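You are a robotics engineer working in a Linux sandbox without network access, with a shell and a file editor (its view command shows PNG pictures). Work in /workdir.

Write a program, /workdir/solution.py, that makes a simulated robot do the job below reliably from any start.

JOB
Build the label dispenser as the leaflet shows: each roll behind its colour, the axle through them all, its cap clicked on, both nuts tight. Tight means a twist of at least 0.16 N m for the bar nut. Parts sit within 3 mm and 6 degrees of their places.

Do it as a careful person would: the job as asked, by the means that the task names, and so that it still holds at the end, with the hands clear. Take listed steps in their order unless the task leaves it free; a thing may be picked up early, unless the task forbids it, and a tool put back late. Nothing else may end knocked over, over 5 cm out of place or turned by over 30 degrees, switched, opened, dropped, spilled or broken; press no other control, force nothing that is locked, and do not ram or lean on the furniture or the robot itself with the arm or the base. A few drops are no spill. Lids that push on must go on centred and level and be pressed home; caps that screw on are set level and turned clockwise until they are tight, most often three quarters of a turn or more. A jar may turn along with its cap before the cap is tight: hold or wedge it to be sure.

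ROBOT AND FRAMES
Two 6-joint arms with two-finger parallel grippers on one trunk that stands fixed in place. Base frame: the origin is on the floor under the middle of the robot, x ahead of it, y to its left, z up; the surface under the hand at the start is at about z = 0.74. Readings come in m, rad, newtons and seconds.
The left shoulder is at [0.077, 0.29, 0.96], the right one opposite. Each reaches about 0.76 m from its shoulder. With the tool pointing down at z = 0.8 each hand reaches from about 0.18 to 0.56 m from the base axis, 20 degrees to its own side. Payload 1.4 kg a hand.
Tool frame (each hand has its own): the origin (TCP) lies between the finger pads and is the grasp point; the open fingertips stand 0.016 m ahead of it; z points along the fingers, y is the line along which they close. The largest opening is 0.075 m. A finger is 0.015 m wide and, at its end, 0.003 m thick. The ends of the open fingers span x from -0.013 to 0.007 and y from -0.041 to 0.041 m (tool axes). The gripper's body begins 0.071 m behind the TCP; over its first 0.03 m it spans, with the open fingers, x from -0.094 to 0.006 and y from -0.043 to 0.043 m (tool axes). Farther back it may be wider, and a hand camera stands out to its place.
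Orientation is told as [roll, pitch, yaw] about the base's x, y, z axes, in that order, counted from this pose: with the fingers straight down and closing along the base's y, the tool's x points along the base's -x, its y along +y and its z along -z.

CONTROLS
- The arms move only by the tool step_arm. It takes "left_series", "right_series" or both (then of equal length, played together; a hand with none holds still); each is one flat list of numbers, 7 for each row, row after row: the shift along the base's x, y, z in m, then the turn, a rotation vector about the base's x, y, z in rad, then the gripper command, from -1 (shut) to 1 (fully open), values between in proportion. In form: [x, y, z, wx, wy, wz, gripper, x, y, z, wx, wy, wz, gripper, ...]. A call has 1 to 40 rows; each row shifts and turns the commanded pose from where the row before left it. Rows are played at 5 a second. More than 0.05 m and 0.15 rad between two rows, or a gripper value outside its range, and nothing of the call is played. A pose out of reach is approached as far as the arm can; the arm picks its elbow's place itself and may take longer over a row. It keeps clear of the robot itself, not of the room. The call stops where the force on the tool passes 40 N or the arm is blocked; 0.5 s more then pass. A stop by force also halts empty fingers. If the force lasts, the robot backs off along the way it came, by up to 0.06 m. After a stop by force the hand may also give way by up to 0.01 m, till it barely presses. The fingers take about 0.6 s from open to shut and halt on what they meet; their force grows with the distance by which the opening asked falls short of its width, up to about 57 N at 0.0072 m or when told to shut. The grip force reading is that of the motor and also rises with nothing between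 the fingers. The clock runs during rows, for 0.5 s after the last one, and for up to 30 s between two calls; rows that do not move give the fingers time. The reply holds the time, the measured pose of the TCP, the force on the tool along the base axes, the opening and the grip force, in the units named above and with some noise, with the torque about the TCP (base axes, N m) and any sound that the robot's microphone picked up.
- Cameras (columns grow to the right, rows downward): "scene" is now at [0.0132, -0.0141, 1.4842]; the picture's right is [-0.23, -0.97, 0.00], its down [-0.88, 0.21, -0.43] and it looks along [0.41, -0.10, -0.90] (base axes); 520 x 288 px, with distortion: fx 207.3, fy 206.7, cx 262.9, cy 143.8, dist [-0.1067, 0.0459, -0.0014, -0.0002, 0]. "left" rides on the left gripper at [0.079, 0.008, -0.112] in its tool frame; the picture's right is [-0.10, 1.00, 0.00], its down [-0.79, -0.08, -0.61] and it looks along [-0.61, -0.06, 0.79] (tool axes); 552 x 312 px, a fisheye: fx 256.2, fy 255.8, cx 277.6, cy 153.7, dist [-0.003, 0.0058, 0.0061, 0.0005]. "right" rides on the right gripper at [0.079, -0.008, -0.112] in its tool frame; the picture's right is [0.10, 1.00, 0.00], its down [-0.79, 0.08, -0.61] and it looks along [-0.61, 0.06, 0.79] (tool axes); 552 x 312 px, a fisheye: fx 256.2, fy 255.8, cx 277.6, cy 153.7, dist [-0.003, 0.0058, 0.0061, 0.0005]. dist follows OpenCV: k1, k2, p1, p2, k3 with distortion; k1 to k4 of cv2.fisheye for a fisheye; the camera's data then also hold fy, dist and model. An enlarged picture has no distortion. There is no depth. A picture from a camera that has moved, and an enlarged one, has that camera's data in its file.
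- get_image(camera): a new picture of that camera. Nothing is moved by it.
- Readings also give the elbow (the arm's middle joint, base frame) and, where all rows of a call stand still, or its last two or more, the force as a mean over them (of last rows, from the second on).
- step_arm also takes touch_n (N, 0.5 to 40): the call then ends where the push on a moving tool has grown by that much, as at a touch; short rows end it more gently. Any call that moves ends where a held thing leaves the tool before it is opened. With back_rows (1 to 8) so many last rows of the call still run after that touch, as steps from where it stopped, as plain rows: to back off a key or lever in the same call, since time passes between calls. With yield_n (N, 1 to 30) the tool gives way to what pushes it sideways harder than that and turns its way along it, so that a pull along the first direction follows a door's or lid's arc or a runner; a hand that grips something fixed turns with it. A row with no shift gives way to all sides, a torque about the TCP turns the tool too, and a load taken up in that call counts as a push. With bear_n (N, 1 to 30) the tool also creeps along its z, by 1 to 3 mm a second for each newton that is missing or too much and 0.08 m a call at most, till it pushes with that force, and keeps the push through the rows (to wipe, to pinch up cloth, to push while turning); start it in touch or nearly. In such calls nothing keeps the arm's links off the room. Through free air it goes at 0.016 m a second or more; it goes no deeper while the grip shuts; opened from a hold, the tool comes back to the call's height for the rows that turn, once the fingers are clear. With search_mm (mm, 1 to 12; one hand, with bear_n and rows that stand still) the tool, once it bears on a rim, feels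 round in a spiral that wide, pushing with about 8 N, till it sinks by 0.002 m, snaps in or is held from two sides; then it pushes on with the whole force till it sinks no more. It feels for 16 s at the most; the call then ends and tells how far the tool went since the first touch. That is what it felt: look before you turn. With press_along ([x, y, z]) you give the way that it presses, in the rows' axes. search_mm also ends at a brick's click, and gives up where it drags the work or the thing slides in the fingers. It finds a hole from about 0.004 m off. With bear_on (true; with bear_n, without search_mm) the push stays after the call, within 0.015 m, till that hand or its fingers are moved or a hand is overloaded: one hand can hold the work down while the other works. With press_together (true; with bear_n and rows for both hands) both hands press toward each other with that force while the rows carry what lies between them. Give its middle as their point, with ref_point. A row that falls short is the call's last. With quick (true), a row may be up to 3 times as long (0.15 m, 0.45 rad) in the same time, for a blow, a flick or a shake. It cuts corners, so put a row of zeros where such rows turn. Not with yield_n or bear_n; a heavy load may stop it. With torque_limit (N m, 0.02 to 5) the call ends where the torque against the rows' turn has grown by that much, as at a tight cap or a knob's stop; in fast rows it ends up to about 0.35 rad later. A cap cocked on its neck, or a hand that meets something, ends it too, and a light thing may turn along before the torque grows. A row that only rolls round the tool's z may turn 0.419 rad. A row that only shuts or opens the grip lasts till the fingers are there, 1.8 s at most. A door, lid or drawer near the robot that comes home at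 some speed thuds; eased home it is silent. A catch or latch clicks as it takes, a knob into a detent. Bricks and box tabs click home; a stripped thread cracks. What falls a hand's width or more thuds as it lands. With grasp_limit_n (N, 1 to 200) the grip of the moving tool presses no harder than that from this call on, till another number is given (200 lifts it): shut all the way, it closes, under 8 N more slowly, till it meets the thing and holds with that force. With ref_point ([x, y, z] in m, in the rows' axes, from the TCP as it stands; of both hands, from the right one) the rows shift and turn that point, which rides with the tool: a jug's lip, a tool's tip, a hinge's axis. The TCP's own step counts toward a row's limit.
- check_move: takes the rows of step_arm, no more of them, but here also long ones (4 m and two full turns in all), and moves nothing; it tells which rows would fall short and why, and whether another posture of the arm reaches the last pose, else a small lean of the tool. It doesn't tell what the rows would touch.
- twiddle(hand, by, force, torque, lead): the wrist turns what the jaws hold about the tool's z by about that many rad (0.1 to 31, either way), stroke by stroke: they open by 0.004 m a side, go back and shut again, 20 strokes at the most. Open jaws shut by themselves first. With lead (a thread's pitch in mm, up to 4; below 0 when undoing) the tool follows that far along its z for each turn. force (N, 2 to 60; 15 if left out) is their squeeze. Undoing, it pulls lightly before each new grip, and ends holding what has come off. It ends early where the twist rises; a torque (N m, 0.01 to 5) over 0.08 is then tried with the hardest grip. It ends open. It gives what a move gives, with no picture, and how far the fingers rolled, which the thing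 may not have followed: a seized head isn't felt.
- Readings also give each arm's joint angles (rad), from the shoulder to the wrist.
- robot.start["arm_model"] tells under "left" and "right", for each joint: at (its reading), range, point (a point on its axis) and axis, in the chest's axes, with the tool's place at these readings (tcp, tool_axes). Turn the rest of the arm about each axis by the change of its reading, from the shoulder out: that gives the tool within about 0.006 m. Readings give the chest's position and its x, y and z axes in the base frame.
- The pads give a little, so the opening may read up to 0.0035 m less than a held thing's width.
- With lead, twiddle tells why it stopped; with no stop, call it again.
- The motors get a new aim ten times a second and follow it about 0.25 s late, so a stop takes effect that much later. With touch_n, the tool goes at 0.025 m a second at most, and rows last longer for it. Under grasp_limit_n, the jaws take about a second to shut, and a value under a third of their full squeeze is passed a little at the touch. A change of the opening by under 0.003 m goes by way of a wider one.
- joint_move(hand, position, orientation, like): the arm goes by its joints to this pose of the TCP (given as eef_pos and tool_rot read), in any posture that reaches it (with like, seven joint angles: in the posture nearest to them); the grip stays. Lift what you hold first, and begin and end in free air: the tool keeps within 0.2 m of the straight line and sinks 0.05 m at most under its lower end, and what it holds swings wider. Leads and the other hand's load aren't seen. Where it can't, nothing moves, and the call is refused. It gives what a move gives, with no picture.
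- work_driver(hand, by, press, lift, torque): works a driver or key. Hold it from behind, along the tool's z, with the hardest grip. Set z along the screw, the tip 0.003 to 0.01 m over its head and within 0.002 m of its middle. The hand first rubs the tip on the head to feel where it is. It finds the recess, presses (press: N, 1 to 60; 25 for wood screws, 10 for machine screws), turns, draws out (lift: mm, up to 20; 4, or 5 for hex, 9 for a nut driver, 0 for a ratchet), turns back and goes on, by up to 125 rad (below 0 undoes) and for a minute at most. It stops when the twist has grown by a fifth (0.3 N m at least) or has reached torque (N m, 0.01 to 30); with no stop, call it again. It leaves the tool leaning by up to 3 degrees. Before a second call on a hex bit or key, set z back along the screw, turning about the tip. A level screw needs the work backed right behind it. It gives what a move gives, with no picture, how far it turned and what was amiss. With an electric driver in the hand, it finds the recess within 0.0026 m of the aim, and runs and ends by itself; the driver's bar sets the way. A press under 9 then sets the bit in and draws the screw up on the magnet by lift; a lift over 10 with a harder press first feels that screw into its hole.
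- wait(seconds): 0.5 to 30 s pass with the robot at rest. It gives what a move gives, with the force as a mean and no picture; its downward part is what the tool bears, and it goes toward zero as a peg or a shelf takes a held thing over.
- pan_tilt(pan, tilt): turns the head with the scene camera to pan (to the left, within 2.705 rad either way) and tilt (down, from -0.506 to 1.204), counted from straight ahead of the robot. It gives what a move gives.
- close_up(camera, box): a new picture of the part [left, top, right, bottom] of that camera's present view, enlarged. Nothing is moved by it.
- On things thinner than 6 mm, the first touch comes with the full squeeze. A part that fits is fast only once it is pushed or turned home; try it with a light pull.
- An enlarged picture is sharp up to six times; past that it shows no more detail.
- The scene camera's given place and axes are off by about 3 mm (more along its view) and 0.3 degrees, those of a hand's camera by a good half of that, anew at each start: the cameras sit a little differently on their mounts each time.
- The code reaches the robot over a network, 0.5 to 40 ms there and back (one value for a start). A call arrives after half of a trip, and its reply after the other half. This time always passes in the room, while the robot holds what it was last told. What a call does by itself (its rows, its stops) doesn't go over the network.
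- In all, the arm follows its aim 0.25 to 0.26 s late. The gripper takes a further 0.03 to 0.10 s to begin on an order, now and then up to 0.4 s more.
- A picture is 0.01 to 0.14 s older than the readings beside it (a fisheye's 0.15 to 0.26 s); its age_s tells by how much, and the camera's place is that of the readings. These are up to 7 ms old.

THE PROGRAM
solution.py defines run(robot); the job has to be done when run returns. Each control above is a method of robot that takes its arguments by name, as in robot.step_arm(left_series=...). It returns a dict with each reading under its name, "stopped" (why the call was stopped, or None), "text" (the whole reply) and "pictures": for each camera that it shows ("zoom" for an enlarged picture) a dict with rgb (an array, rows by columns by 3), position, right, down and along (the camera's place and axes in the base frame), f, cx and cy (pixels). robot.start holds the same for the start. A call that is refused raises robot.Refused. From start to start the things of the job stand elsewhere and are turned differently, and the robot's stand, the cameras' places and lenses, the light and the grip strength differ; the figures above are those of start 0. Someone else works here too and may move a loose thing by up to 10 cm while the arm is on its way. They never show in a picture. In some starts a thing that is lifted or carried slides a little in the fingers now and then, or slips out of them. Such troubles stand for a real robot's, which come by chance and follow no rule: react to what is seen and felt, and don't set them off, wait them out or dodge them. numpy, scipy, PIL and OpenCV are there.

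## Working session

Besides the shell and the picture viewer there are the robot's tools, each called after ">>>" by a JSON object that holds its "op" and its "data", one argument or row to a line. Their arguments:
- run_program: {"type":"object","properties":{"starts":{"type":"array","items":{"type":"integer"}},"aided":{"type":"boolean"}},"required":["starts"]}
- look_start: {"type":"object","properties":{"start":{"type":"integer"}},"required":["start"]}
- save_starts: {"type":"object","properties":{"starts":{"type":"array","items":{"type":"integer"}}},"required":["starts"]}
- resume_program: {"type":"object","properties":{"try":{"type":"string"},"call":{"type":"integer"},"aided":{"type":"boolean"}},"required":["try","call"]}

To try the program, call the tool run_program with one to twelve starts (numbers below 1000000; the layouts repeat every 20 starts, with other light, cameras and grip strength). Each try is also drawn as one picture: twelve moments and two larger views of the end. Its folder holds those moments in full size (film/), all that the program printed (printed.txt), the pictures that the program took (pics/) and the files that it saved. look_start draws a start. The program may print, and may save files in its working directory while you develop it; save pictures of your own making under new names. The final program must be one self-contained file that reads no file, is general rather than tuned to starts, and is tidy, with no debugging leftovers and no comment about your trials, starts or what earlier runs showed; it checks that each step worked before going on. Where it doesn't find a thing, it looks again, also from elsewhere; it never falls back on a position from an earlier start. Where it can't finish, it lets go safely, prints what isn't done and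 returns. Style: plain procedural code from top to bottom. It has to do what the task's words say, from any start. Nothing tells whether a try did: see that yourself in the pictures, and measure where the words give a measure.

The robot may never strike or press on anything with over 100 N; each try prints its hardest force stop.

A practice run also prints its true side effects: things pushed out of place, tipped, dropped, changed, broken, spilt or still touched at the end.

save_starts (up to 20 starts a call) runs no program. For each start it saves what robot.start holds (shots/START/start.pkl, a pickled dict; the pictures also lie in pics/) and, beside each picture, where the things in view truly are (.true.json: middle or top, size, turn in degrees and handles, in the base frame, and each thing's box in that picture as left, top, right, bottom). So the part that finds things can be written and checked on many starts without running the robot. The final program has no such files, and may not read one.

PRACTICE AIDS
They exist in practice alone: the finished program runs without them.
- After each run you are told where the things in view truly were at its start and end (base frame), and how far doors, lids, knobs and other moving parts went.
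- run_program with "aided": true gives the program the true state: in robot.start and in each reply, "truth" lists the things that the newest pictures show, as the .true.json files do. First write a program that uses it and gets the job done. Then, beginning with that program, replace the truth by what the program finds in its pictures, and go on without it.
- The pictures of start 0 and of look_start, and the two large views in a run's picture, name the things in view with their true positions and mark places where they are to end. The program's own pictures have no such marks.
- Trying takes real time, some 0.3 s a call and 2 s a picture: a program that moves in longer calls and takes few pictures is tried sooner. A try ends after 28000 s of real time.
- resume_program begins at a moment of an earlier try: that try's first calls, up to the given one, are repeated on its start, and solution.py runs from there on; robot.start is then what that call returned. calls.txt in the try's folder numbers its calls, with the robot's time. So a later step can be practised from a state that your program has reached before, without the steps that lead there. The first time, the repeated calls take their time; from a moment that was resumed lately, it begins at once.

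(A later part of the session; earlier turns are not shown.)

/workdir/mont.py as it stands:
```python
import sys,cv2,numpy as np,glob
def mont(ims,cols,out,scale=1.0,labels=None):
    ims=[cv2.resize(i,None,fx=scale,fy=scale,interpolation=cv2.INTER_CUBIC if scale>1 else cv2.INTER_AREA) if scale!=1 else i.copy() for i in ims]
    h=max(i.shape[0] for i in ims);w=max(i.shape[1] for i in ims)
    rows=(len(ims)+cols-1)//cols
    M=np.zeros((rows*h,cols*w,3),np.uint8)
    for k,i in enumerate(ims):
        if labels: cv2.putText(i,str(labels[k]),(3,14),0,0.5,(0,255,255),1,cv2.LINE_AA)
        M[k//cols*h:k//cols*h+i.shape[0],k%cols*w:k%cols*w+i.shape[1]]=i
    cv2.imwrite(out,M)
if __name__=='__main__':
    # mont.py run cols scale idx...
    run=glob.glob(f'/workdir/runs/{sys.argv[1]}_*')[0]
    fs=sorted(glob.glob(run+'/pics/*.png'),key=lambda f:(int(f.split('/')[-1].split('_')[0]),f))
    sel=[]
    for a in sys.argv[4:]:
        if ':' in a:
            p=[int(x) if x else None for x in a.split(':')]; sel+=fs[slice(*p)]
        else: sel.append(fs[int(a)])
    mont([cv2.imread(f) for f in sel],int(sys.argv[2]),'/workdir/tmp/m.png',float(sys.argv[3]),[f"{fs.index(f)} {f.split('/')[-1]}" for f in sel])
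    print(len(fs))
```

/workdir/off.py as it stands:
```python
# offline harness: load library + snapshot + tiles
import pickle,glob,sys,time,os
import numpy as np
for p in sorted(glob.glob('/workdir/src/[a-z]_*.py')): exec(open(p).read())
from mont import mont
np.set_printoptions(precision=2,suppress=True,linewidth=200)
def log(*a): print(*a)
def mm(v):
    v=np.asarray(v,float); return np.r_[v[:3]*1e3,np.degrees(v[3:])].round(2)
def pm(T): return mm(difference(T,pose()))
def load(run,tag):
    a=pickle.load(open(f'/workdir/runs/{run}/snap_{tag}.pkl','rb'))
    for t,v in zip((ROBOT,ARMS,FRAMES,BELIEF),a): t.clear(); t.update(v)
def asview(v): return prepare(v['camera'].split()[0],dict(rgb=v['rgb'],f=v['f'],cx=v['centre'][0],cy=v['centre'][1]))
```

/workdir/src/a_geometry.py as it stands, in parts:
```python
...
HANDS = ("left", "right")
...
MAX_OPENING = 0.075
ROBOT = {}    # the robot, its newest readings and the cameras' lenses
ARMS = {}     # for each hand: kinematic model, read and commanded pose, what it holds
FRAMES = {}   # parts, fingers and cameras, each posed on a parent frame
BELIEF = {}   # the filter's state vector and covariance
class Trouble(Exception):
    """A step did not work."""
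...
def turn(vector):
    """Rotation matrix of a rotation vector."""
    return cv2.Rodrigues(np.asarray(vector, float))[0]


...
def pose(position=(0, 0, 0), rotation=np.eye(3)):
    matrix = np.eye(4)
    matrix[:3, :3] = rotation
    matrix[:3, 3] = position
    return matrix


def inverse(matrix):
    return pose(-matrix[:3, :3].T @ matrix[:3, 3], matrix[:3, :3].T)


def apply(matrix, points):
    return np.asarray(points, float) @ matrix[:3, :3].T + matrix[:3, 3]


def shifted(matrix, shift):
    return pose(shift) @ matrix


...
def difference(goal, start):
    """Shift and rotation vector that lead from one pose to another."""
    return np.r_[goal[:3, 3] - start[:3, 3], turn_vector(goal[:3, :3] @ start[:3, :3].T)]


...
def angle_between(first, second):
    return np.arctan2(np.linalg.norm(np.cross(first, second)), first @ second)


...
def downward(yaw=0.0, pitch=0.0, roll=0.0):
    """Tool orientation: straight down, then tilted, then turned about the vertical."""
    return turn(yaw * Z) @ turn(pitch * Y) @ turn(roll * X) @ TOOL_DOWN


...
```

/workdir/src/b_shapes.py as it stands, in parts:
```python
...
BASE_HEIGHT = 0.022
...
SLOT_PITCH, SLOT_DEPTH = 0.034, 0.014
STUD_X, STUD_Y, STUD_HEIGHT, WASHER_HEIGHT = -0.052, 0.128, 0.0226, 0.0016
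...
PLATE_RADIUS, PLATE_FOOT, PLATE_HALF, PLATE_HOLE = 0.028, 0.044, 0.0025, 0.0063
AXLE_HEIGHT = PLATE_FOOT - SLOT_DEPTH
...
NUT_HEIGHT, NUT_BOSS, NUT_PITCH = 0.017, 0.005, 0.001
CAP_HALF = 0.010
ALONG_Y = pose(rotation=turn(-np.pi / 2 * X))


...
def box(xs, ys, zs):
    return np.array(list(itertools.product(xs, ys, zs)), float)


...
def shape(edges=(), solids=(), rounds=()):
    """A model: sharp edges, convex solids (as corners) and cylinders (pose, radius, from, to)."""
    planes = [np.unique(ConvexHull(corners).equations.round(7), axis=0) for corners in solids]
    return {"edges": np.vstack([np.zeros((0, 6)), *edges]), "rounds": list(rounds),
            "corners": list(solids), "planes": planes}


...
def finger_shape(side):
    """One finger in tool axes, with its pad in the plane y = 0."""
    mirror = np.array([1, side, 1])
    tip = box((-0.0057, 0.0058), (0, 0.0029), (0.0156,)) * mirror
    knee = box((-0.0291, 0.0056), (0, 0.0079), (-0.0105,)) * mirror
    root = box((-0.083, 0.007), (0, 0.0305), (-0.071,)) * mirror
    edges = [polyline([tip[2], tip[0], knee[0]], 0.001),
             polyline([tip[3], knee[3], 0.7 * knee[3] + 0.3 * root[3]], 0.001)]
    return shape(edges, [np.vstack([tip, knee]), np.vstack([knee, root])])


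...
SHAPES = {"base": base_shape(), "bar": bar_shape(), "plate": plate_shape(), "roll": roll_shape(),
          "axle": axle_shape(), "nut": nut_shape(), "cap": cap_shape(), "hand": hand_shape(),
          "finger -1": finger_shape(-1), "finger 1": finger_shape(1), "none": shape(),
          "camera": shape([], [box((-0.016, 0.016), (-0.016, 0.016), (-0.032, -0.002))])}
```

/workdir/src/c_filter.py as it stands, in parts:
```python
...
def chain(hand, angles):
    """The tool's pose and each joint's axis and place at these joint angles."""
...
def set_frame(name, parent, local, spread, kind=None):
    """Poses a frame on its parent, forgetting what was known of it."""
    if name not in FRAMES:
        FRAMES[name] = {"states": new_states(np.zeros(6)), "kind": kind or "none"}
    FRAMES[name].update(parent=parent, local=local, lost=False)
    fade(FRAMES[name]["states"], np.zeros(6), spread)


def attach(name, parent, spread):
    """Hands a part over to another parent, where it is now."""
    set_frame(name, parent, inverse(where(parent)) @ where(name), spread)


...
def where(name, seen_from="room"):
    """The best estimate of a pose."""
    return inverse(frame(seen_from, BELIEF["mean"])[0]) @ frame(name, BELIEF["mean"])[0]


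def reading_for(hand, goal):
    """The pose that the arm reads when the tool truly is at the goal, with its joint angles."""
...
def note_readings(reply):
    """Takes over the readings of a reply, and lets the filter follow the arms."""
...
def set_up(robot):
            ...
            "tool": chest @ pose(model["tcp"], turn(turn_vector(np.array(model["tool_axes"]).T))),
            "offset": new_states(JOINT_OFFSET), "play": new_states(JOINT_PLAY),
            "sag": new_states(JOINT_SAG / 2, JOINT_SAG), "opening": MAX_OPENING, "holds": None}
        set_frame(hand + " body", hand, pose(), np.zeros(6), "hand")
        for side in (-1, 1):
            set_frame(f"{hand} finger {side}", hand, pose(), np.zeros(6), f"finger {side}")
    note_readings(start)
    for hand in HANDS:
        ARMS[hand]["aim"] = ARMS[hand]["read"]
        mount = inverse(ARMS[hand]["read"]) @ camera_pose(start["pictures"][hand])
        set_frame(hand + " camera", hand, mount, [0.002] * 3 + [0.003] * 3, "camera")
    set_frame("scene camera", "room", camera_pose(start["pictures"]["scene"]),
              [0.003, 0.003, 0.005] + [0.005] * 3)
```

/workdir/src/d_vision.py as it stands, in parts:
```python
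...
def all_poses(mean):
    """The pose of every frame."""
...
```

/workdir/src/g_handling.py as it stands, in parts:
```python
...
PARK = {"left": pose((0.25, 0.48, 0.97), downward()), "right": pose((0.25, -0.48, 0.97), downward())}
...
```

View /workdir/tmp/m.png

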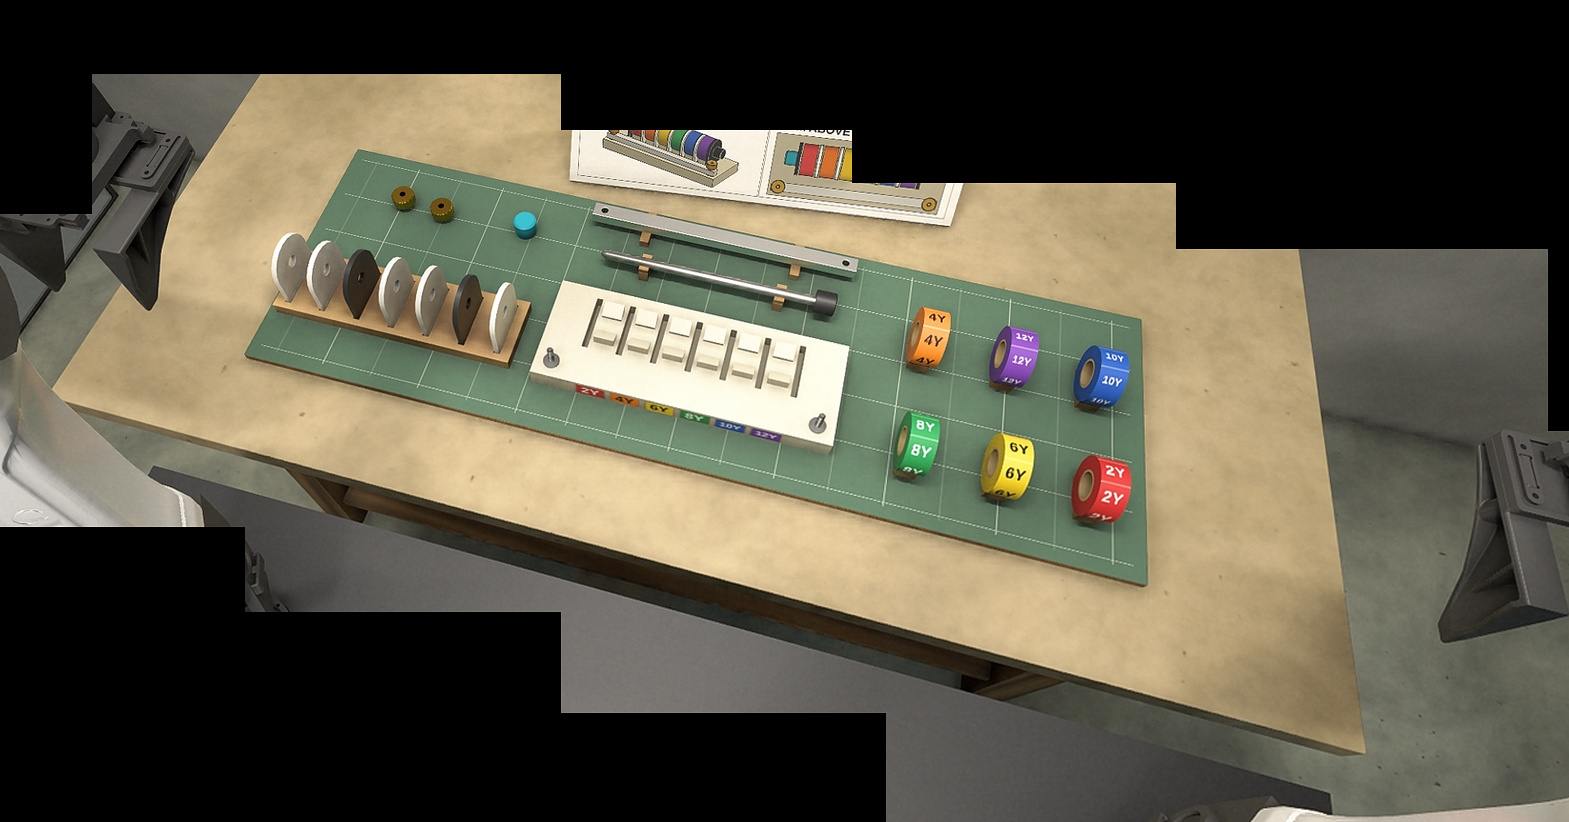

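```bash
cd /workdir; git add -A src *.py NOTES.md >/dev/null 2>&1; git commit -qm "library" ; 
cat > src/e_motion.py <<'EOF'


# ---------------------------------------------------------------- moving the arms

def rows_for(hand, steps):
    grip = 2 * ARMS[hand]["opening"] / MAX_OPENING - 1
    return {hand + "_series": [float(value) for step in steps for value in (*step, grip)]}


def check_hands():
    """Raises if a part has left the fingers."""
    for hand, arm in ARMS.items():
        if arm["holds"] and arm["gap"] < arm["width"] - 0.003:
            name = arm["holds"]
            release(hand, "room")
            FRAMES[name]["lost"] = True
            raise Trouble(f"the {name} slipped out of the {hand} hand")


def play(hand, steps, settle=1, **options):
    """Plays rows of shift and turn; tells whether a limit given in the options ended them."""
    steps = list(steps) + [np.zeros(6)] * settle
    for first in range(0, len(steps), 40):
        reply = ROBOT["robot"].step_arm(**rows_for(hand, steps[first:first + 40]), **options)
        note_readings(reply)
        check_hands()
        if reply["stopped"] and not options:
            raise Trouble(f"the {hand} hand was stopped: {reply['stopped']}")
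        if reply["stopped"]:
            return True
    return False


def equal_steps(change, step=0.02):
    count = int(max(np.linalg.norm(change[:3]) / step, np.linalg.norm(change[3:]) / (4 * step))) + 1
    return [change / count] * count


def shift_hand(hand, shift, step=0.01, **options):
    return play(hand, equal_steps(np.r_[shift, 0, 0, 0], step), **options)


def move(hand, goal, step=0.01, **options):
    """Takes the tool to a true pose on a straight line, turning the way that the joints allow."""
    arm = ARMS[hand]
    reading, angles, room = reading_for(hand, goal)
    if room < 0:
        raise Trouble(f"the {hand} hand does not reach its goal")
    change = difference(reading, arm["read"])
    if np.linalg.norm(change[3:]) < 1.5:
        return play(hand, equal_steps(change, step), **options)
    middle = pose(arm["read"][:3, 3] + change[:3] / 2, chain(hand, (angles + arm["angles"]) / 2)[0][:3, :3])
    halves = difference(middle, arm["read"]), difference(reading, middle)
    return play(hand, equal_steps(halves[0], step) + equal_steps(halves[1], step), **options)


def nudge(hand, goal, step=0.005):
    """Shifts the command by what the tool still lacks of a true pose."""
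    play(hand, equal_steps(difference(goal, where(hand)), step))


def follow(hand, goals, **options):
    """Takes the tool along true poses that lie close together, from the first one, where it is."""
    readings = [reading_for(hand, goal)[0] for goal in goals]
    return play(hand, [difference(after, before) for before, after in itertools.pairwise(readings)], **options)


def set_opening(hand, opening, **options):
    ARMS[hand]["opening"] = min(opening, MAX_OPENING)
    play(hand, [], settle=2, **options)


def grasp(hand, name, width, force=200):
    """Shuts the fingers on a part of this width."""
    set_opening(hand, 0, grasp_limit_n=force)
    if not width - 0.0035 < ARMS[hand]["gap"] < width + 0.0025:
        raise Trouble(f"the {name} is not between the fingers")
    attach(name, hand, [0.001] * 3 + [0.02] * 3)
    ARMS[hand].update(holds=name, width=ARMS[hand]["gap"])


def release(hand, parent):
    attach(ARMS[hand]["holds"], parent, [0.001] * 3 + [0.02] * 3)
    ARMS[hand]["holds"] = None


def let_go(hand, clearance=0.012):
    release(hand, "base")
    set_opening(hand, ARMS[hand]["width"] + clearance)
EOF
cat > src/g_planning.py <<'EOF'


# ---------------------------------------------------------------- choosing grips

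TRAVEL_HEIGHT = 0.075   # of the lowest carried point, over the base's top
CLEARANCE = 0.016       # by which the fingers open wider than a part


def spins(axis, count):
    return [pose(rotation=turn(2 * np.pi * index / count * axis)) for index in range(count)]


def tip_at(point, rotation):
    """The tool pose that has the middle of the fingertips at a point."""
    return pose(point - rotation @ (FINGER_TIP * Z), rotation)


SYMMETRIES = {"bar": spins(Z, 2), "plate": spins(Z, 2), "nut": spins(Z, 24), "cap": spins(Z, 24),
              "axle": spins(Y, 24), "roll": [spin @ flip for spin in spins(Y, 24) for flip in spins(Z, 2)]}

# For each kind of part: the cost, the tool's pose in the part's axes and the width that is gripped.
GRIPS = {
    "bar": [(10 * abs(y), tip_at((0, y, 0.005 * abs(pitch) - 0.003), downward(np.pi / 2, pitch)), 0.016)
            for y in (0, -0.03, 0.03) for pitch in (0, -0.25, 0.25, -0.5, 0.5)],
    "plate": [(0, pose((0, 0, 0.016), downward(0, pitch)), 2 * PLATE_HALF) for pitch in np.arange(-4, 3) * 0.2],
    "roll": [(abs(pitch + 0.3), tip_at((0, 0.002 - 0.012 * pitch, -0.009), downward(np.pi / 2, pitch)), 0.054)
             for pitch in (-0.15, -0.3, -0.45)],
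    "nut": [(0, tip_at((0, 0, 0.0064), downward(0, pitch)), 0.024) for pitch in (0, -0.25, -0.5)],
    "cap": [(0, tip_at((-0.006 * pitch, 0, 0.004 * abs(pitch) - 0.007), downward(0, pitch)), 0.024)
            for pitch in (0, -0.3, -0.6, 0.5, 0.6)],
    "axle": [(abs(pitch + 0.55), pose((0, -0.04, 0.007), downward(np.pi / 2, pitch)), 0.01)
             for pitch in (-0.55, -0.3, 0)]}


def hand_solids(hand, tool, opening):
    """Kind and pose of the fingers, body and camera of a hand, with the margin that each needs."""
    fingers = [(f"finger {side}", tool @ pose(side * opening / 2 * Y), 0.001) for side in (-1, 1)]
    return fingers + [("hand", tool, 0.008), ("camera", tool @ FRAMES[hand + " camera"]["local"], 0.008)]


def pokes(kind, other_kind, relative, margin):
    """Whether a point of one shape, posed on another shape, lies in that one."""
    points = apply(relative, SHAPES[kind]["points"])
    return any(((points @ planes[:, :3].T + planes[:, 3]).max(1) < margin).any()
               for planes in SHAPES[other_kind]["planes"])


def collides(hand, tool, opening, name):
    """Whether a hand would touch the table or anything but the named part, at a pose or just over it."""
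    poses = all_poses(BELIEF["mean"])
    table = poses["base"][2, 3] - BASE_HEIGHT
    things = [(entry["kind"], poses[other]) for other, entry in FRAMES.items()
              if other != name and entry["kind"] in OBSTACLES and not entry["lost"]]
    for lift in (0, 0.015, 0.035):
        for kind, place, margin in hand_solids(hand, shifted(tool, lift * Z), opening):
            points = apply(place, SHAPES[kind]["points"])
            if points[:, 2].min() < table + margin:
                return True
            for other_kind, other_place in things:
                relative = inverse(other_place) @ place
                if pokes(kind, other_kind, relative, margin) or pokes(other_kind, kind, inverse(relative), margin):
                    return True
    return False


def room_for(hand, goal):
    """The least room that a joint has left, at a pose and over it."""
    room = reading_for(hand, goal)[2]
    return room if room < 0 else min(room, reading_for(hand, shifted(goal, 0.09 * Z))[2])


def easiest(hand, options, is_free=lambda goal: True):
    """Of (cost, tool pose, choice), the cost and choice of one that is cheap and well within reach."""
    best = np.inf, None
    for cost, goal, choice in sorted(options, key=lambda option: option[0]):
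        if cost >= best[0]:
            break
        room = room_for(hand, goal)
        cost += 3 * max(0.45 - room, 0)
        if room > 0.1 and cost < best[0] and is_free(goal):
            best = cost, choice
    return best


def hold_at(hand, name, place, grip, opening, like):
    """The cost and the best of the equivalent poses of a part at a place, for a grip of a hand."""
    options = []
    for symmetry in SYMMETRIES[FRAMES[name]["kind"]]:
        tool = place @ symmetry @ grip
        tilt = angle_between(tool[:3, 2], -Z)
        if tilt < 1.2:
            swing = np.linalg.norm(difference(tool, like)[3:])
            options.append((tilt ** 2 + 0.2 * swing, tool, place @ symmetry))
    return easiest(hand, options, lambda tool: not collides(hand, tool, opening, name))


def plan_carry(name, start, end, grips):
    """The best way for one hand to take a part from one pose to another."""
    best = {"cost": np.inf}
    for hand, (cost, grip, width) in itertools.product(HANDS, grips):
        more, first = hold_at(hand, name, start, grip, width + CLEARANCE / 2, PARK[hand])
        if cost + more < best["cost"]:
            rest, last = hold_at(hand, name, end, grip, width, first @ grip)
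            if cost + more + rest < best["cost"]:
                best = {"cost": cost + more + rest, "hand": hand, "grip": grip, "width": width,
                        "start": first, "end": last}
    return best
EOF
python3 - <<'EOF'
import re
p='/workdir/src/b_shapes.py'; s=open(p).read()
s=s.replace('''    return {"edges": np.vstack([np.zeros((0, 6)), *edges]), "rounds": list(rounds),
            "corners": list(solids), "planes": planes}''','''    edges = np.vstack([np.zeros((0, 6)), *edges])
    return {"edges": edges, "rounds": list(rounds), "corners": list(solids), "planes": planes,
            "points": np.vstack([edges[:, :3], *solids])}''')
s=s.replace('CAP_HALF = 0.010\n','CAP_HALF = 0.010\nFINGER_TIP = 0.0156\n').replace('(0, 0.0029), (0.0156,))','(0, 0.0029), (FINGER_TIP,))')
s=s.replace('''(-0.032, -0.002))])}
''','''(-0.032, -0.002))]),
          "leaflet": shape([], [box((0.205, 0.3), (-0.23, 0.23), (-BASE_HEIGHT, 0.3))])}
OBSTACLES = ("base", "bar", "plate", "roll", "axle", "nut", "cap", "leaflet")
''')
open(p,'w').write(s)
p='/workdir/src/c_filter.py'; s=open(p).read()
s=s.replace('''        ARMS[hand]["aim"] = ARMS[hand]["read"]\n''','')
open(p,'w').write(s)
p='/workdir/src/a_geometry.py'; s=open(p).read()
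s=s.replace('read and commanded pose, what it holds','read pose, opening, what it holds')
open(p,'w').write(s)
EOF
git mv src/g_handling.py src/h_handling.py
cat > t6.py <<'EOF'
exec(open('off.py').read())
load('010_start3','cal')
for e in FRAMES.values(): e['lost']=False
set_frame('leaflet','base',pose(),np.zeros(6),'leaflet')
for n,p in(('nut 1',(0.1168,0.2747,-0.022)),('nut 2',(0.12,0.40,-0.022))): set_frame(n,'base',pose(p),np.zeros(6),'nut')
home={n:where(n,'base') for n in FRAMES if FRAMES[n]['kind'] in OBSTACLES and n!='base'}
home['cap']=pose((0.11,0.18,-0.012))
def ypr(T):
    z=T[:3,2]; return f"y{np.degrees(np.arctan2(-T[1,0],-T[0,0])):.0f}t{np.degrees(angle_between(z,-Z)):.0f}"
for W in [(0.332,-0.15),(0.332,0),(0.382,-0.15),(0.382,0),(0.432,-0.1),(0.432,0),(0.432,0.05)]:
    set_frame('base','room',pose((*W,0.771)),np.zeros(6))
    for n in home: set_frame(n,'base',home[n],np.zeros(6))
    B=where('base'); print('W',W)
    jobs=[('bar',pose((STUD_X,0,0.0076))),('nut 1',pose((STUD_X,-STUD_Y,0.02))),('nut 2',pose((STUD_X,STUD_Y,0.02)))]
    jobs+=[(f'plate {i}',pose((0,k*SLOT_PITCH,AXLE_HEIGHT))) for i,k in((2,-3),(5,3),(1,-2),(3,-1),(4,0),(6,1),(7,2))]
    jobs+=[(c+' roll',pose((0,(2.5-i)*SLOT_PITCH,AXLE_HEIGHT))) for i,c in enumerate('red orange yellow green blue purple'.split())]
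    jobs+=[('axle',pose((0,-0.235,AXLE_HEIGHT))),('cap',pose((0,0.116,AXLE_HEIGHT))@ALONG_Y)]
    out=[]; t0=time.time()
    for n,seat in jobs:
        G=GRIPS[FRAMES[n]['kind']]
        if 'nut' in n: G=G[:1]
        p=plan_carry(n,where(n),B@seat,G)
        out.append(n[:3]+n[-1]+' '+(f"{p['hand'][0]} {p['cost']:.1f} {ypr(p['start']@p['grip'])}>{ypr(p['end']@p['grip'])}" if 'hand' in p else 'NONE'))
        set_frame(n,'base',seat if n!='axle' else pose((0,0,AXLE_HEIGHT)),np.zeros(6))
    print('  ',' | '.join(out),round(time.time()-t0))
EOF
python3 t6.py
```

```text
W (0.332, -0.15)
   barr r 0.4 y90t14>y90t14 | nut1 NONE | nut2 l 0.5 y-0t0>y45t0 | pla2 r 0.4 y-0t23>y-0t23 | pla5 l 0.4 y-0t23>y-0t23 | pla1 r 0.2 y-0t11>y-0t11 | pla3 r 0.7 y-0t23>y-0t23 | pla4 r 1.0 y-0t34>y-0t34 | pla6 l 0.9 y-0t23>y-0t23 | pla7 l 0.4 y-0t23>y-0t23 | redl NONE | oral NONE | yell NONE | grel NONE | blul NONE | purl NONE | axle r 1.4 y90t0>y90t0 | capp l 2.4 y75t34>y-90t56 8
W (0.332, 0)
   barr l 0.8 y-90t29>y-90t29 | nut1 l 1.2 y15t0>y45t0 | nut2 l 0.2 y-0t0>y-0t0 | pla2 l 0.7 y-0t23>y-0t23 | pla5 l 0.1 y-0t11>y-0t11 | pla1 l 0.4 y-0t23>y-0t23 | pla3 l 0.4 y-0t11>y-0t11 | pla4 l 0.1 y-0t11>y-0t11 | pla6 l 0.1 y-0t11>y-0t11 | pla7 l 0.1 y-0t11>y-0t11 | redl NONE | oral NONE | yell NONE | grel NONE | blul NONE | purl NONE | axle r 0.7 y90t17>y90t17 | capp l 2.2 y-0t34>y90t56 7
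W (0.382, -0.15)
   barr r 1.0 y90t29>y90t29 | nut1 NONE | nut2 l 1.1 y90t0>y45t0 | pla2 r 0.4 y-0t23>y-0t23 | pla5 l 0.4 y-0t23>y-0t23 | pla1 r 0.4 y-0t23>y-0t23 | pla3 r 0.8 y-0t34>y-0t34 | pla4 l 1.4 y-0t46>y-0t46 | pla6 l 0.8 y-0t34>y-0t34 | pla7 l 0.7 y-0t23>y-0t23 | redl NONE | oral NONE | yell NONE | grel NONE | blul NONE | purl NONE | axle r 1.5 y90t0>y90t0 | capp l 2.2 y75t34>y-90t56 8
W (0.382, 0)
   barr l 1.3 y-90t29>y-90t29 | nut1 NONE | nut2 l 0.6 y-75t0>y-75t0 | pla2 l 0.8 y-0t34>y-0t34 | pla5 l 0.1 y-0t11>y-0t11 | pla1 l 0.5 y-0t23>y-0t23 | pla3 l 0.4 y-0t23>y-0t23 | pla4 l 0.4 y-0t11>y-0t11 | pla6 l 0.2 y-0t11>y-0t11 | pla7 l 0.1 y-0t11>y-0t11 | redl NONE | oral NONE | yell NONE | grel NONE | blul NONE | purl NONE | axle r 0.9 y90t32>y90t32 | capp l 2.1 y-0t34>y90t56 8
W (0.432, -0.1)
   barr NONE | nut1 NONE | nut2 l 1.5 y105t0>y60t0 | pla2 r 1.4 y-0t46>y-0t46 | pla5 l 0.4 y-0t23>y-0t23 | pla1 r 0.8 y-0t34>y-0t34 | pla3 l 1.4 y-0t46>y-0t46 | pla4 l 0.8 y-0t34>y-0t34 | pla6 l 0.8 y-0t34>y-0t34 | pla7 l 0.4 y-0t23>y-0t23 | redl NONE | oral NONE | yell NONE | grel NONE | blul NONE | purl NONE | axle r 1.6 y90t17>y90t17 | capp l 2.9 y90t34>y-90t56 7
W (0.432, 0)
   barr NONE | nut1 NONE | nut2 l 1.4 y120t0>y60t0 | pla2 l 0.8 y-0t34>y-0t34 | pla5 l 0.1 y-0t11>y-0t11 | pla1 l 0.8 y-0t34>y-0t34 | pla3 l 0.5 y-0t23>y-0t23 | pla4 l 0.4 y-0t23>y-0t23 | pla6 l 0.4 y-0t23>y-0t23 | pla7 l 0.3 y-0t11>y-0t11 | redl NONE | oral NONE | yell NONE | grel NONE | blul NONE | purl NONE | axle r 1.2 y90t32>y90t32 | capp l 2.1 y-0t34>y90t56 7
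W (0.432, 0.05)
   barr l 2.6 y90t29>y90t29 | nut1 NONE | nut2 l 1.3 y-90t0>y-90t0 | pla2 l 0.7 y-0t23>y-0t23 | pla5 l 0.1 y-0t11>y-0t11 | pla1 l 0.4 y-0t23>y-0t23 | pla3 l 0.4 y-0t23>y-0t23 | pla4 l 0.4 y-0t11>y-0t11 | pla6 l 0.2 y-0t11>y-0t11 | pla7 l 0.1 y-0t11>y-0t11 | redl NONE | oral NONE | yell NONE | grel NONE | blul NONE | purl NONE | axle NONE | capp l 1.8 y-0t34>y90t56 7bash: git: command not found
bash: git: command not found
```

```bash
cd /workdir; mv src/g_handling.py src/h_handling.py; cat > t7.py <<'EOF'
exec(open('off.py').read())
load('010_start3','cal')
for e in FRAMES.values(): e['lost']=False
BELIEF['mean'][:]=0
for W in [(0.432,-0.1),(0.432,-0.05),(0.432,0),(0.432,0.05)]:
    set_frame('base','room',pose((*W,0.771)),np.zeros(6))
    print(W)
    for hand,s in(('left',1),('right',-1)):
      for along in (0,0.03,0.05):
        for roll in (0,0.12,0.24):
            best=[]
            for yaw in(-1.57,1.57):
                for pitch in np.arange(-0.8,0.61,0.1):
                    g=where('bar')@tip_at((0,s*along,-0.001),turn(-roll*Y)@downward(yaw,pitch))
                    r=[reading_for(hand,shifted(g,l*Z))[2] for l in(0,0.04,0.09)]
                    if min(r[:2])>0.05: best.append((round(min(r[:2]),2),round(r[2],2),yaw,round(pitch,1),collides(hand,g,0.024,'bar')))
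            best=[b for b in best if not b[4]]
            if best: print('  ',hand,along,roll,[tuple(map(float,b[:4])) for b in sorted(best)[::-1][:3]])
EOF
python3 t7.py
```

```text
(0.432, -0.1)
   left 0 0.24 [(0.54, 0.41, -1.57, -0.8), (0.34, -1.0, -1.57, -0.7)]
   left 0.03 0.12 [(0.4, 0.17, -1.57, -0.8)]
   left 0.03 0.24 [(0.72, 0.62, -1.57, -0.8), (0.58, 0.44, -1.57, -0.7), (0.39, 0.07, -1.57, -0.6)]
   left 0.05 0.12 [(0.53, 0.38, -1.57, -0.8), (0.33, -1.0, -1.57, -0.7)]
   left 0.05 0.24 [(0.8, 0.71, -1.57, -0.8), (0.69, 0.58, -1.57, -0.7), (0.55, 0.38, -1.57, -0.6)]
   right 0 0 [(0.58, 0.41, 1.57, -0.8), (0.51, 0.32, 1.57, -0.7), (0.43, 0.2, 1.57, -0.6)]
   right 0 0.12 [(0.78, 0.63, 1.57, -0.7), (0.77, 0.68, 1.57, -0.8), (0.73, 0.56, 1.57, -0.6)]
   right 0 0.24 [(0.84, 0.69, 1.57, -0.4), (0.82, 0.76, 1.57, -0.5), (0.8, 0.8, 1.57, -0.6)]
   right 0.03 0 [(0.52, 0.35, 1.57, -0.8), (0.48, 0.3, 1.57, -0.7), (0.43, 0.22, 1.57, -0.6)]
   right 0.03 0.12 [(0.71, 0.59, 1.57, -0.7), (0.71, 0.55, 1.57, -0.6), (0.69, 0.63, 1.57, -0.8)]
   right 0.03 0.24 [(0.81, 0.65, 1.57, -0.3), (0.79, 0.71, 1.57, -0.4), (0.76, 0.76, 1.57, -0.5)]
   right 0.05 0 [(0.48, 0.31, 1.57, -0.8), (0.46, 0.31, -1.57, 0.6), (0.45, 0.27, 1.57, -0.7)]
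   right 0.05 0.12 [(0.69, 0.53, 1.57, -0.6), (0.66, 0.56, 1.57, -0.7), (0.66, 0.49, 1.57, -0.5)]
   right 0.05 0.24 [(0.78, 0.66, 1.57, -0.3), (0.77, 0.61, 1.57, -0.2), (0.75, 0.71, 1.57, -0.4)]
(0.432, -0.05)
   left 0 0.12 [(0.53, 0.38, -1.57, -0.8), (0.33, -1.0, -1.57, -0.7)]
   left 0 0.24 [(0.8, 0.71, -1.57, -0.8), (0.69, 0.58, -1.57, -0.7), (0.55, 0.38, -1.57, -0.6)]
   left 0.03 0 [(0.26, -1.0, -1.57, -0.8)]
   left 0.03 0.12 [(0.67, 0.55, -1.57, -0.8), (0.53, 0.36, -1.57, -0.7), (0.34, -1.0, -1.57, -0.6)]
   left 0.03 0.24 [(0.91, 0.83, -1.57, -0.8), (0.82, 0.72, -1.57, -0.7), (0.72, 0.59, -1.57, -0.6)]
   left 0.05 0 [(0.39, 0.11, -1.57, -0.8), (0.12, -0.38, 1.57, 0.6)]
   left 0.05 0.12 [(0.74, 0.63, -1.57, -0.8), (0.63, 0.48, -1.57, -0.7), (0.48, 0.26, -1.57, -0.6)]
   left 0.05 0.24 [(0.9, 0.89, -1.57, -0.8), (0.89, 0.8, -1.57, -0.7), (0.8, 0.69, -1.57, -0.6)]
   right 0 0 [(0.56, 0.41, 1.57, -0.8), (0.43, 0.17, 1.57, -0.7), (0.23, -1.0, 1.57, -0.6)]
   right 0 0.12 [(0.81, 0.74, 1.57, -0.8), (0.78, 0.65, 1.57, -0.7), (0.7, 0.55, 1.57, -0.6)]
   right 0 0.24 [(0.9, 0.82, 1.57, -0.6), (0.89, 0.89, 1.57, -0.7), (0.88, 0.73, 1.57, -0.5)]
   right 0.03 0 [(0.6, 0.43, 1.57, -0.8), (0.52, 0.33, 1.57, -0.7), (0.4, -1.0, 1.57, -0.6)]
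   right 0.03 0.12 [(0.8, 0.64, 1.57, -0.7), (0.79, 0.71, 1.57, -0.8), (0.73, 0.57, 1.57, -0.6)]
   right 0.03 0.24 [(0.86, 0.75, 1.57, -0.5), (0.84, 0.82, 1.57, -0.6), (0.84, 0.68, 1.57, -0.4)]
   right 0.05 0 [(0.58, 0.41, 1.57, -0.8), (0.51, 0.32, 1.57, -0.7), (0.43, 0.2, 1.57, -0.6)]
   right 0.05 0.12 [(0.78, 0.63, 1.57, -0.7), (0.77, 0.68, 1.57, -0.8), (0.73, 0.56, 1.57, -0.6)]
   right 0.05 0.24 [(0.84, 0.69, 1.57, -0.4), (0.82, 0.76, 1.57, -0.5), (0.8, 0.8, 1.57, -0.6)]
(0.432, 0)
   left 0 0 [(0.39, 0.11, -1.57, -0.8), (0.12, -0.38, 1.57, 0.6)]
   left 0 0.12 [(0.74, 0.63, -1.57, -0.8), (0.63, 0.48, -1.57, -0.7), (0.48, 0.26, -1.57, -0.6)]
   left 0 0.24 [(0.9, 0.89, -1.57, -0.8), (0.89, 0.8, -1.57, -0.7), (0.8, 0.69, -1.57, -0.6)]
   left 0.03 0 [(0.51, 0.33, -1.57, -0.8), (0.34, -1.0, -1.57, -0.7), (0.19, -0.48, 1.57, 0.6)]
   left 0.03 0.12 [(0.81, 0.71, -1.57, -0.8), (0.73, 0.61, -1.57, -0.7), (0.63, 0.46, -1.57, -0.6)]
   left 0.03 0.24 [(0.93, 0.89, -1.57, -0.7), (0.9, 0.8, -1.57, -0.6), (0.87, 0.87, -1.57, -0.8)]
   left 0.05 0 [(0.56, 0.4, -1.57, -0.8), (0.43, 0.16, -1.57, -0.7), (0.23, 0.23, 1.57, 0.6)]
   left 0.05 0.12 [(0.81, 0.74, -1.57, -0.8), (0.78, 0.65, -1.57, -0.7), (0.69, 0.55, -1.57, -0.6)]
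   left 0.05 0.24 [(0.9, 0.82, -1.57, -0.6), (0.89, 0.89, -1.57, -0.7), (0.88, 0.73, -1.57, -0.5)]
   right 0 0 [(0.39, 0.11, 1.57, -0.8)]
   right 0 0.12 [(0.74, 0.63, 1.57, -0.8), (0.63, 0.48, 1.57, -0.7), (0.48, 0.26, 1.57, -0.6)]
   right 0 0.24 [(0.9, 0.89, 1.57, -0.8), (0.89, 0.8, 1.57, -0.7), (0.8, 0.69, 1.57, -0.6)]
   right 0.03 0 [(0.51, 0.33, 1.57, -0.8), (0.34, -1.0, 1.57, -0.7), (0.19, -0.48, -1.57, 0.6)]
   right 0.03 0.12 [(0.82, 0.71, 1.57, -0.8), (0.73, 0.61, 1.57, -0.7), (0.63, 0.47, 1.57, -0.6)]
   right 0.03 0.24 [(0.93, 0.89, 1.57, -0.7), (0.9, 0.8, 1.57, -0.6), (0.87, 0.87, 1.57, -0.8)]
   right 0.05 0 [(0.56, 0.41, 1.57, -0.8), (0.43, 0.17, 1.57, -0.7), (0.23, 0.23, -1.57, 0.6)]
   right 0.05 0.12 [(0.81, 0.74, 1.57, -0.8), (0.78, 0.65, 1.57, -0.7), (0.7, 0.55, 1.57, -0.6)]
   right 0.05 0.24 [(0.9, 0.82, 1.57, -0.6), (0.89, 0.89, 1.57, -0.7), (0.88, 0.73, 1.57, -0.5)]
(0.432, 0.05)
   left 0 0 [(0.56, 0.4, -1.57, -0.8), (0.43, 0.16, -1.57, -0.7), (0.23, 0.23, 1.57, 0.6)]
   left 0 0.12 [(0.81, 0.74, -1.57, -0.8), (0.78, 0.65, -1.57, -0.7), (0.69, 0.55, -1.57, -0.6)]
   left 0 0.24 [(0.9, 0.82, -1.57, -0.6), (0.89, 0.89, -1.57, -0.7), (0.88, 0.73, -1.57, -0.5)]
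   left 0.03 0 [(0.6, 0.43, -1.57, -0.8), (0.52, 0.32, -1.57, -0.7), (0.4, -1.0, -1.57, -0.6)]
   left 0.03 0.12 [(0.8, 0.64, -1.57, -0.7), (0.79, 0.71, -1.57, -0.8), (0.73, 0.57, -1.57, -0.6)]
   left 0.03 0.24 [(0.86, 0.75, -1.57, -0.5), (0.84, 0.82, -1.57, -0.6), (0.84, 0.68, -1.57, -0.4)]
   left 0.05 0 [(0.58, 0.41, -1.57, -0.8), (0.51, 0.32, -1.57, -0.7), (0.43, 0.19, -1.57, -0.6)]
   left 0.05 0.12 [(0.78, 0.63, -1.57, -0.7), (0.77, 0.68, -1.57, -0.8), (0.73, 0.56, -1.57, -0.6)]
   left 0.05 0.24 [(0.85, 0.69, -1.57, -0.4), (0.82, 0.76, -1.57, -0.5), (0.8, 0.8, -1.57, -0.6)]
   right 0 0.12 [(0.53, 0.38, 1.57, -0.8), (0.33, -1.0, 1.57, -0.7)]
   right 0 0.24 [(0.8, 0.71, 1.57, -0.8), (0.7, 0.58, 1.57, -0.7), (0.55, 0.38, 1.57, -0.6)]
   right 0.03 0 [(0.27, -1.0, 1.57, -0.8)]
   right 0.03 0.12 [(0.67, 0.55, 1.57, -0.8), (0.54, 0.36, 1.57, -0.7), (0.34, -1.0, 1.57, -0.6)]
   right 0.03 0.24 [(0.91, 0.83, 1.57, -0.8), (0.82, 0.72, 1.57, -0.7), (0.72, 0.59, 1.57, -0.6)]
   right 0.05 0 [(0.39, 0.11, 1.57, -0.8), (0.12, -0.38, -1.57, 0.6)]
   right 0.05 0.12 [(0.74, 0.63, 1.57, -0.8), (0.63, 0.48, 1.57, -0.7), (0.48, 0.26, 1.57, -0.6)]
   right 0.05 0.24 [(0.9, 0.89, 1.57, -0.8), (0.89, 0.8, 1.57, -0.7), (0.8, 0.69, 1.57, -0.6)]
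```

```bash
cd /workdir; python3 - <<'EOF'
p='/workdir/src/g_planning.py'; s=open(p).read()
s=s.replace('''tip_at((0, 0.002 - 0.012 * pitch, -0.009), downward(np.pi / 2, pitch)), 0.054)
             for pitch in (-0.15, -0.3, -0.45)],''','''tip_at((0, -0.0065 - 0.018 * pitch, -0.009), downward(np.pi / 2, pitch)), 0.054)
             for pitch in (-0.15, -0.3, -0.45, -0.6)],''')
s=s.replace('''for pitch in (0, -0.25, 0.25, -0.5, 0.5)],''','''for pitch in (0, -0.3, 0.3, -0.6, 0.5)],''')
s=s.replace('''# For each kind of part: the cost''','''# Turns of a part that the closing fingers bring about or put right by themselves.
LEEWAY = {"bar": [pose(rotation=turn(angle * Y)) for angle in (-0.2, -0.1, 0, 0.1, 0.2)]}

# For each kind of part: the cost''')
s=s.replace('''def hold_at(hand, name, place, grip, opening, like):
    """The cost and the best of the equivalent poses of a part at a place, for a grip of a hand."""
    options = []
    for symmetry in SYMMETRIES[FRAMES[name]["kind"]]:
        tool = place @ symmetry @ grip
        tilt = angle_between(tool[:3, 2], -Z)
        if tilt < 1.2:
            swing = np.linalg.norm(difference(tool, like)[3:])
            options.append((tilt ** 2 + 0.2 * swing, tool, place @ symmetry))
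''','''def hold_at(hand, name, places, grip, opening, like):
    """The cost and the best of the equivalent poses of a part, for a grip of a hand."""
    options = []
    for place, symmetry in itertools.product(places, SYMMETRIES[FRAMES[name]["kind"]]):
        tool = place @ symmetry @ grip
        tilt = angle_between(tool[:3, 2], -Z)
        if tilt < 1.2:
            swing = np.linalg.norm(difference(tool, like)[3:])
            options.append((tilt ** 2 + 0.2 * swing, tool, place @ symmetry))
''')
s=s.replace('''    best = {"cost": np.inf}
    for hand''','''    best = {"cost": np.inf}
    starts = [start @ leeway for leeway in LEEWAY.get(FRAMES[name]["kind"], [pose()])]
    for hand''')
s=s.replace("hold_at(hand, name, start, grip","hold_at(hand, name, starts, grip").replace("hold_at(hand, name, end, grip","hold_at(hand, name, [end], grip")
open(p,'w').write(s)
EOF
python3 t6.py
```

```text
W (0.332, -0.15)Traceback (most recent call last):
  File "/workdir/t6.py", line 22, in <module>
    p=plan_carry(n,where(n),B@seat,G)
  File "<string>", line 105, in plan_carry
  File "<string>", line 97, in hold_at
TypeError: easiest() takes 1 positional argument but 3 were given
```

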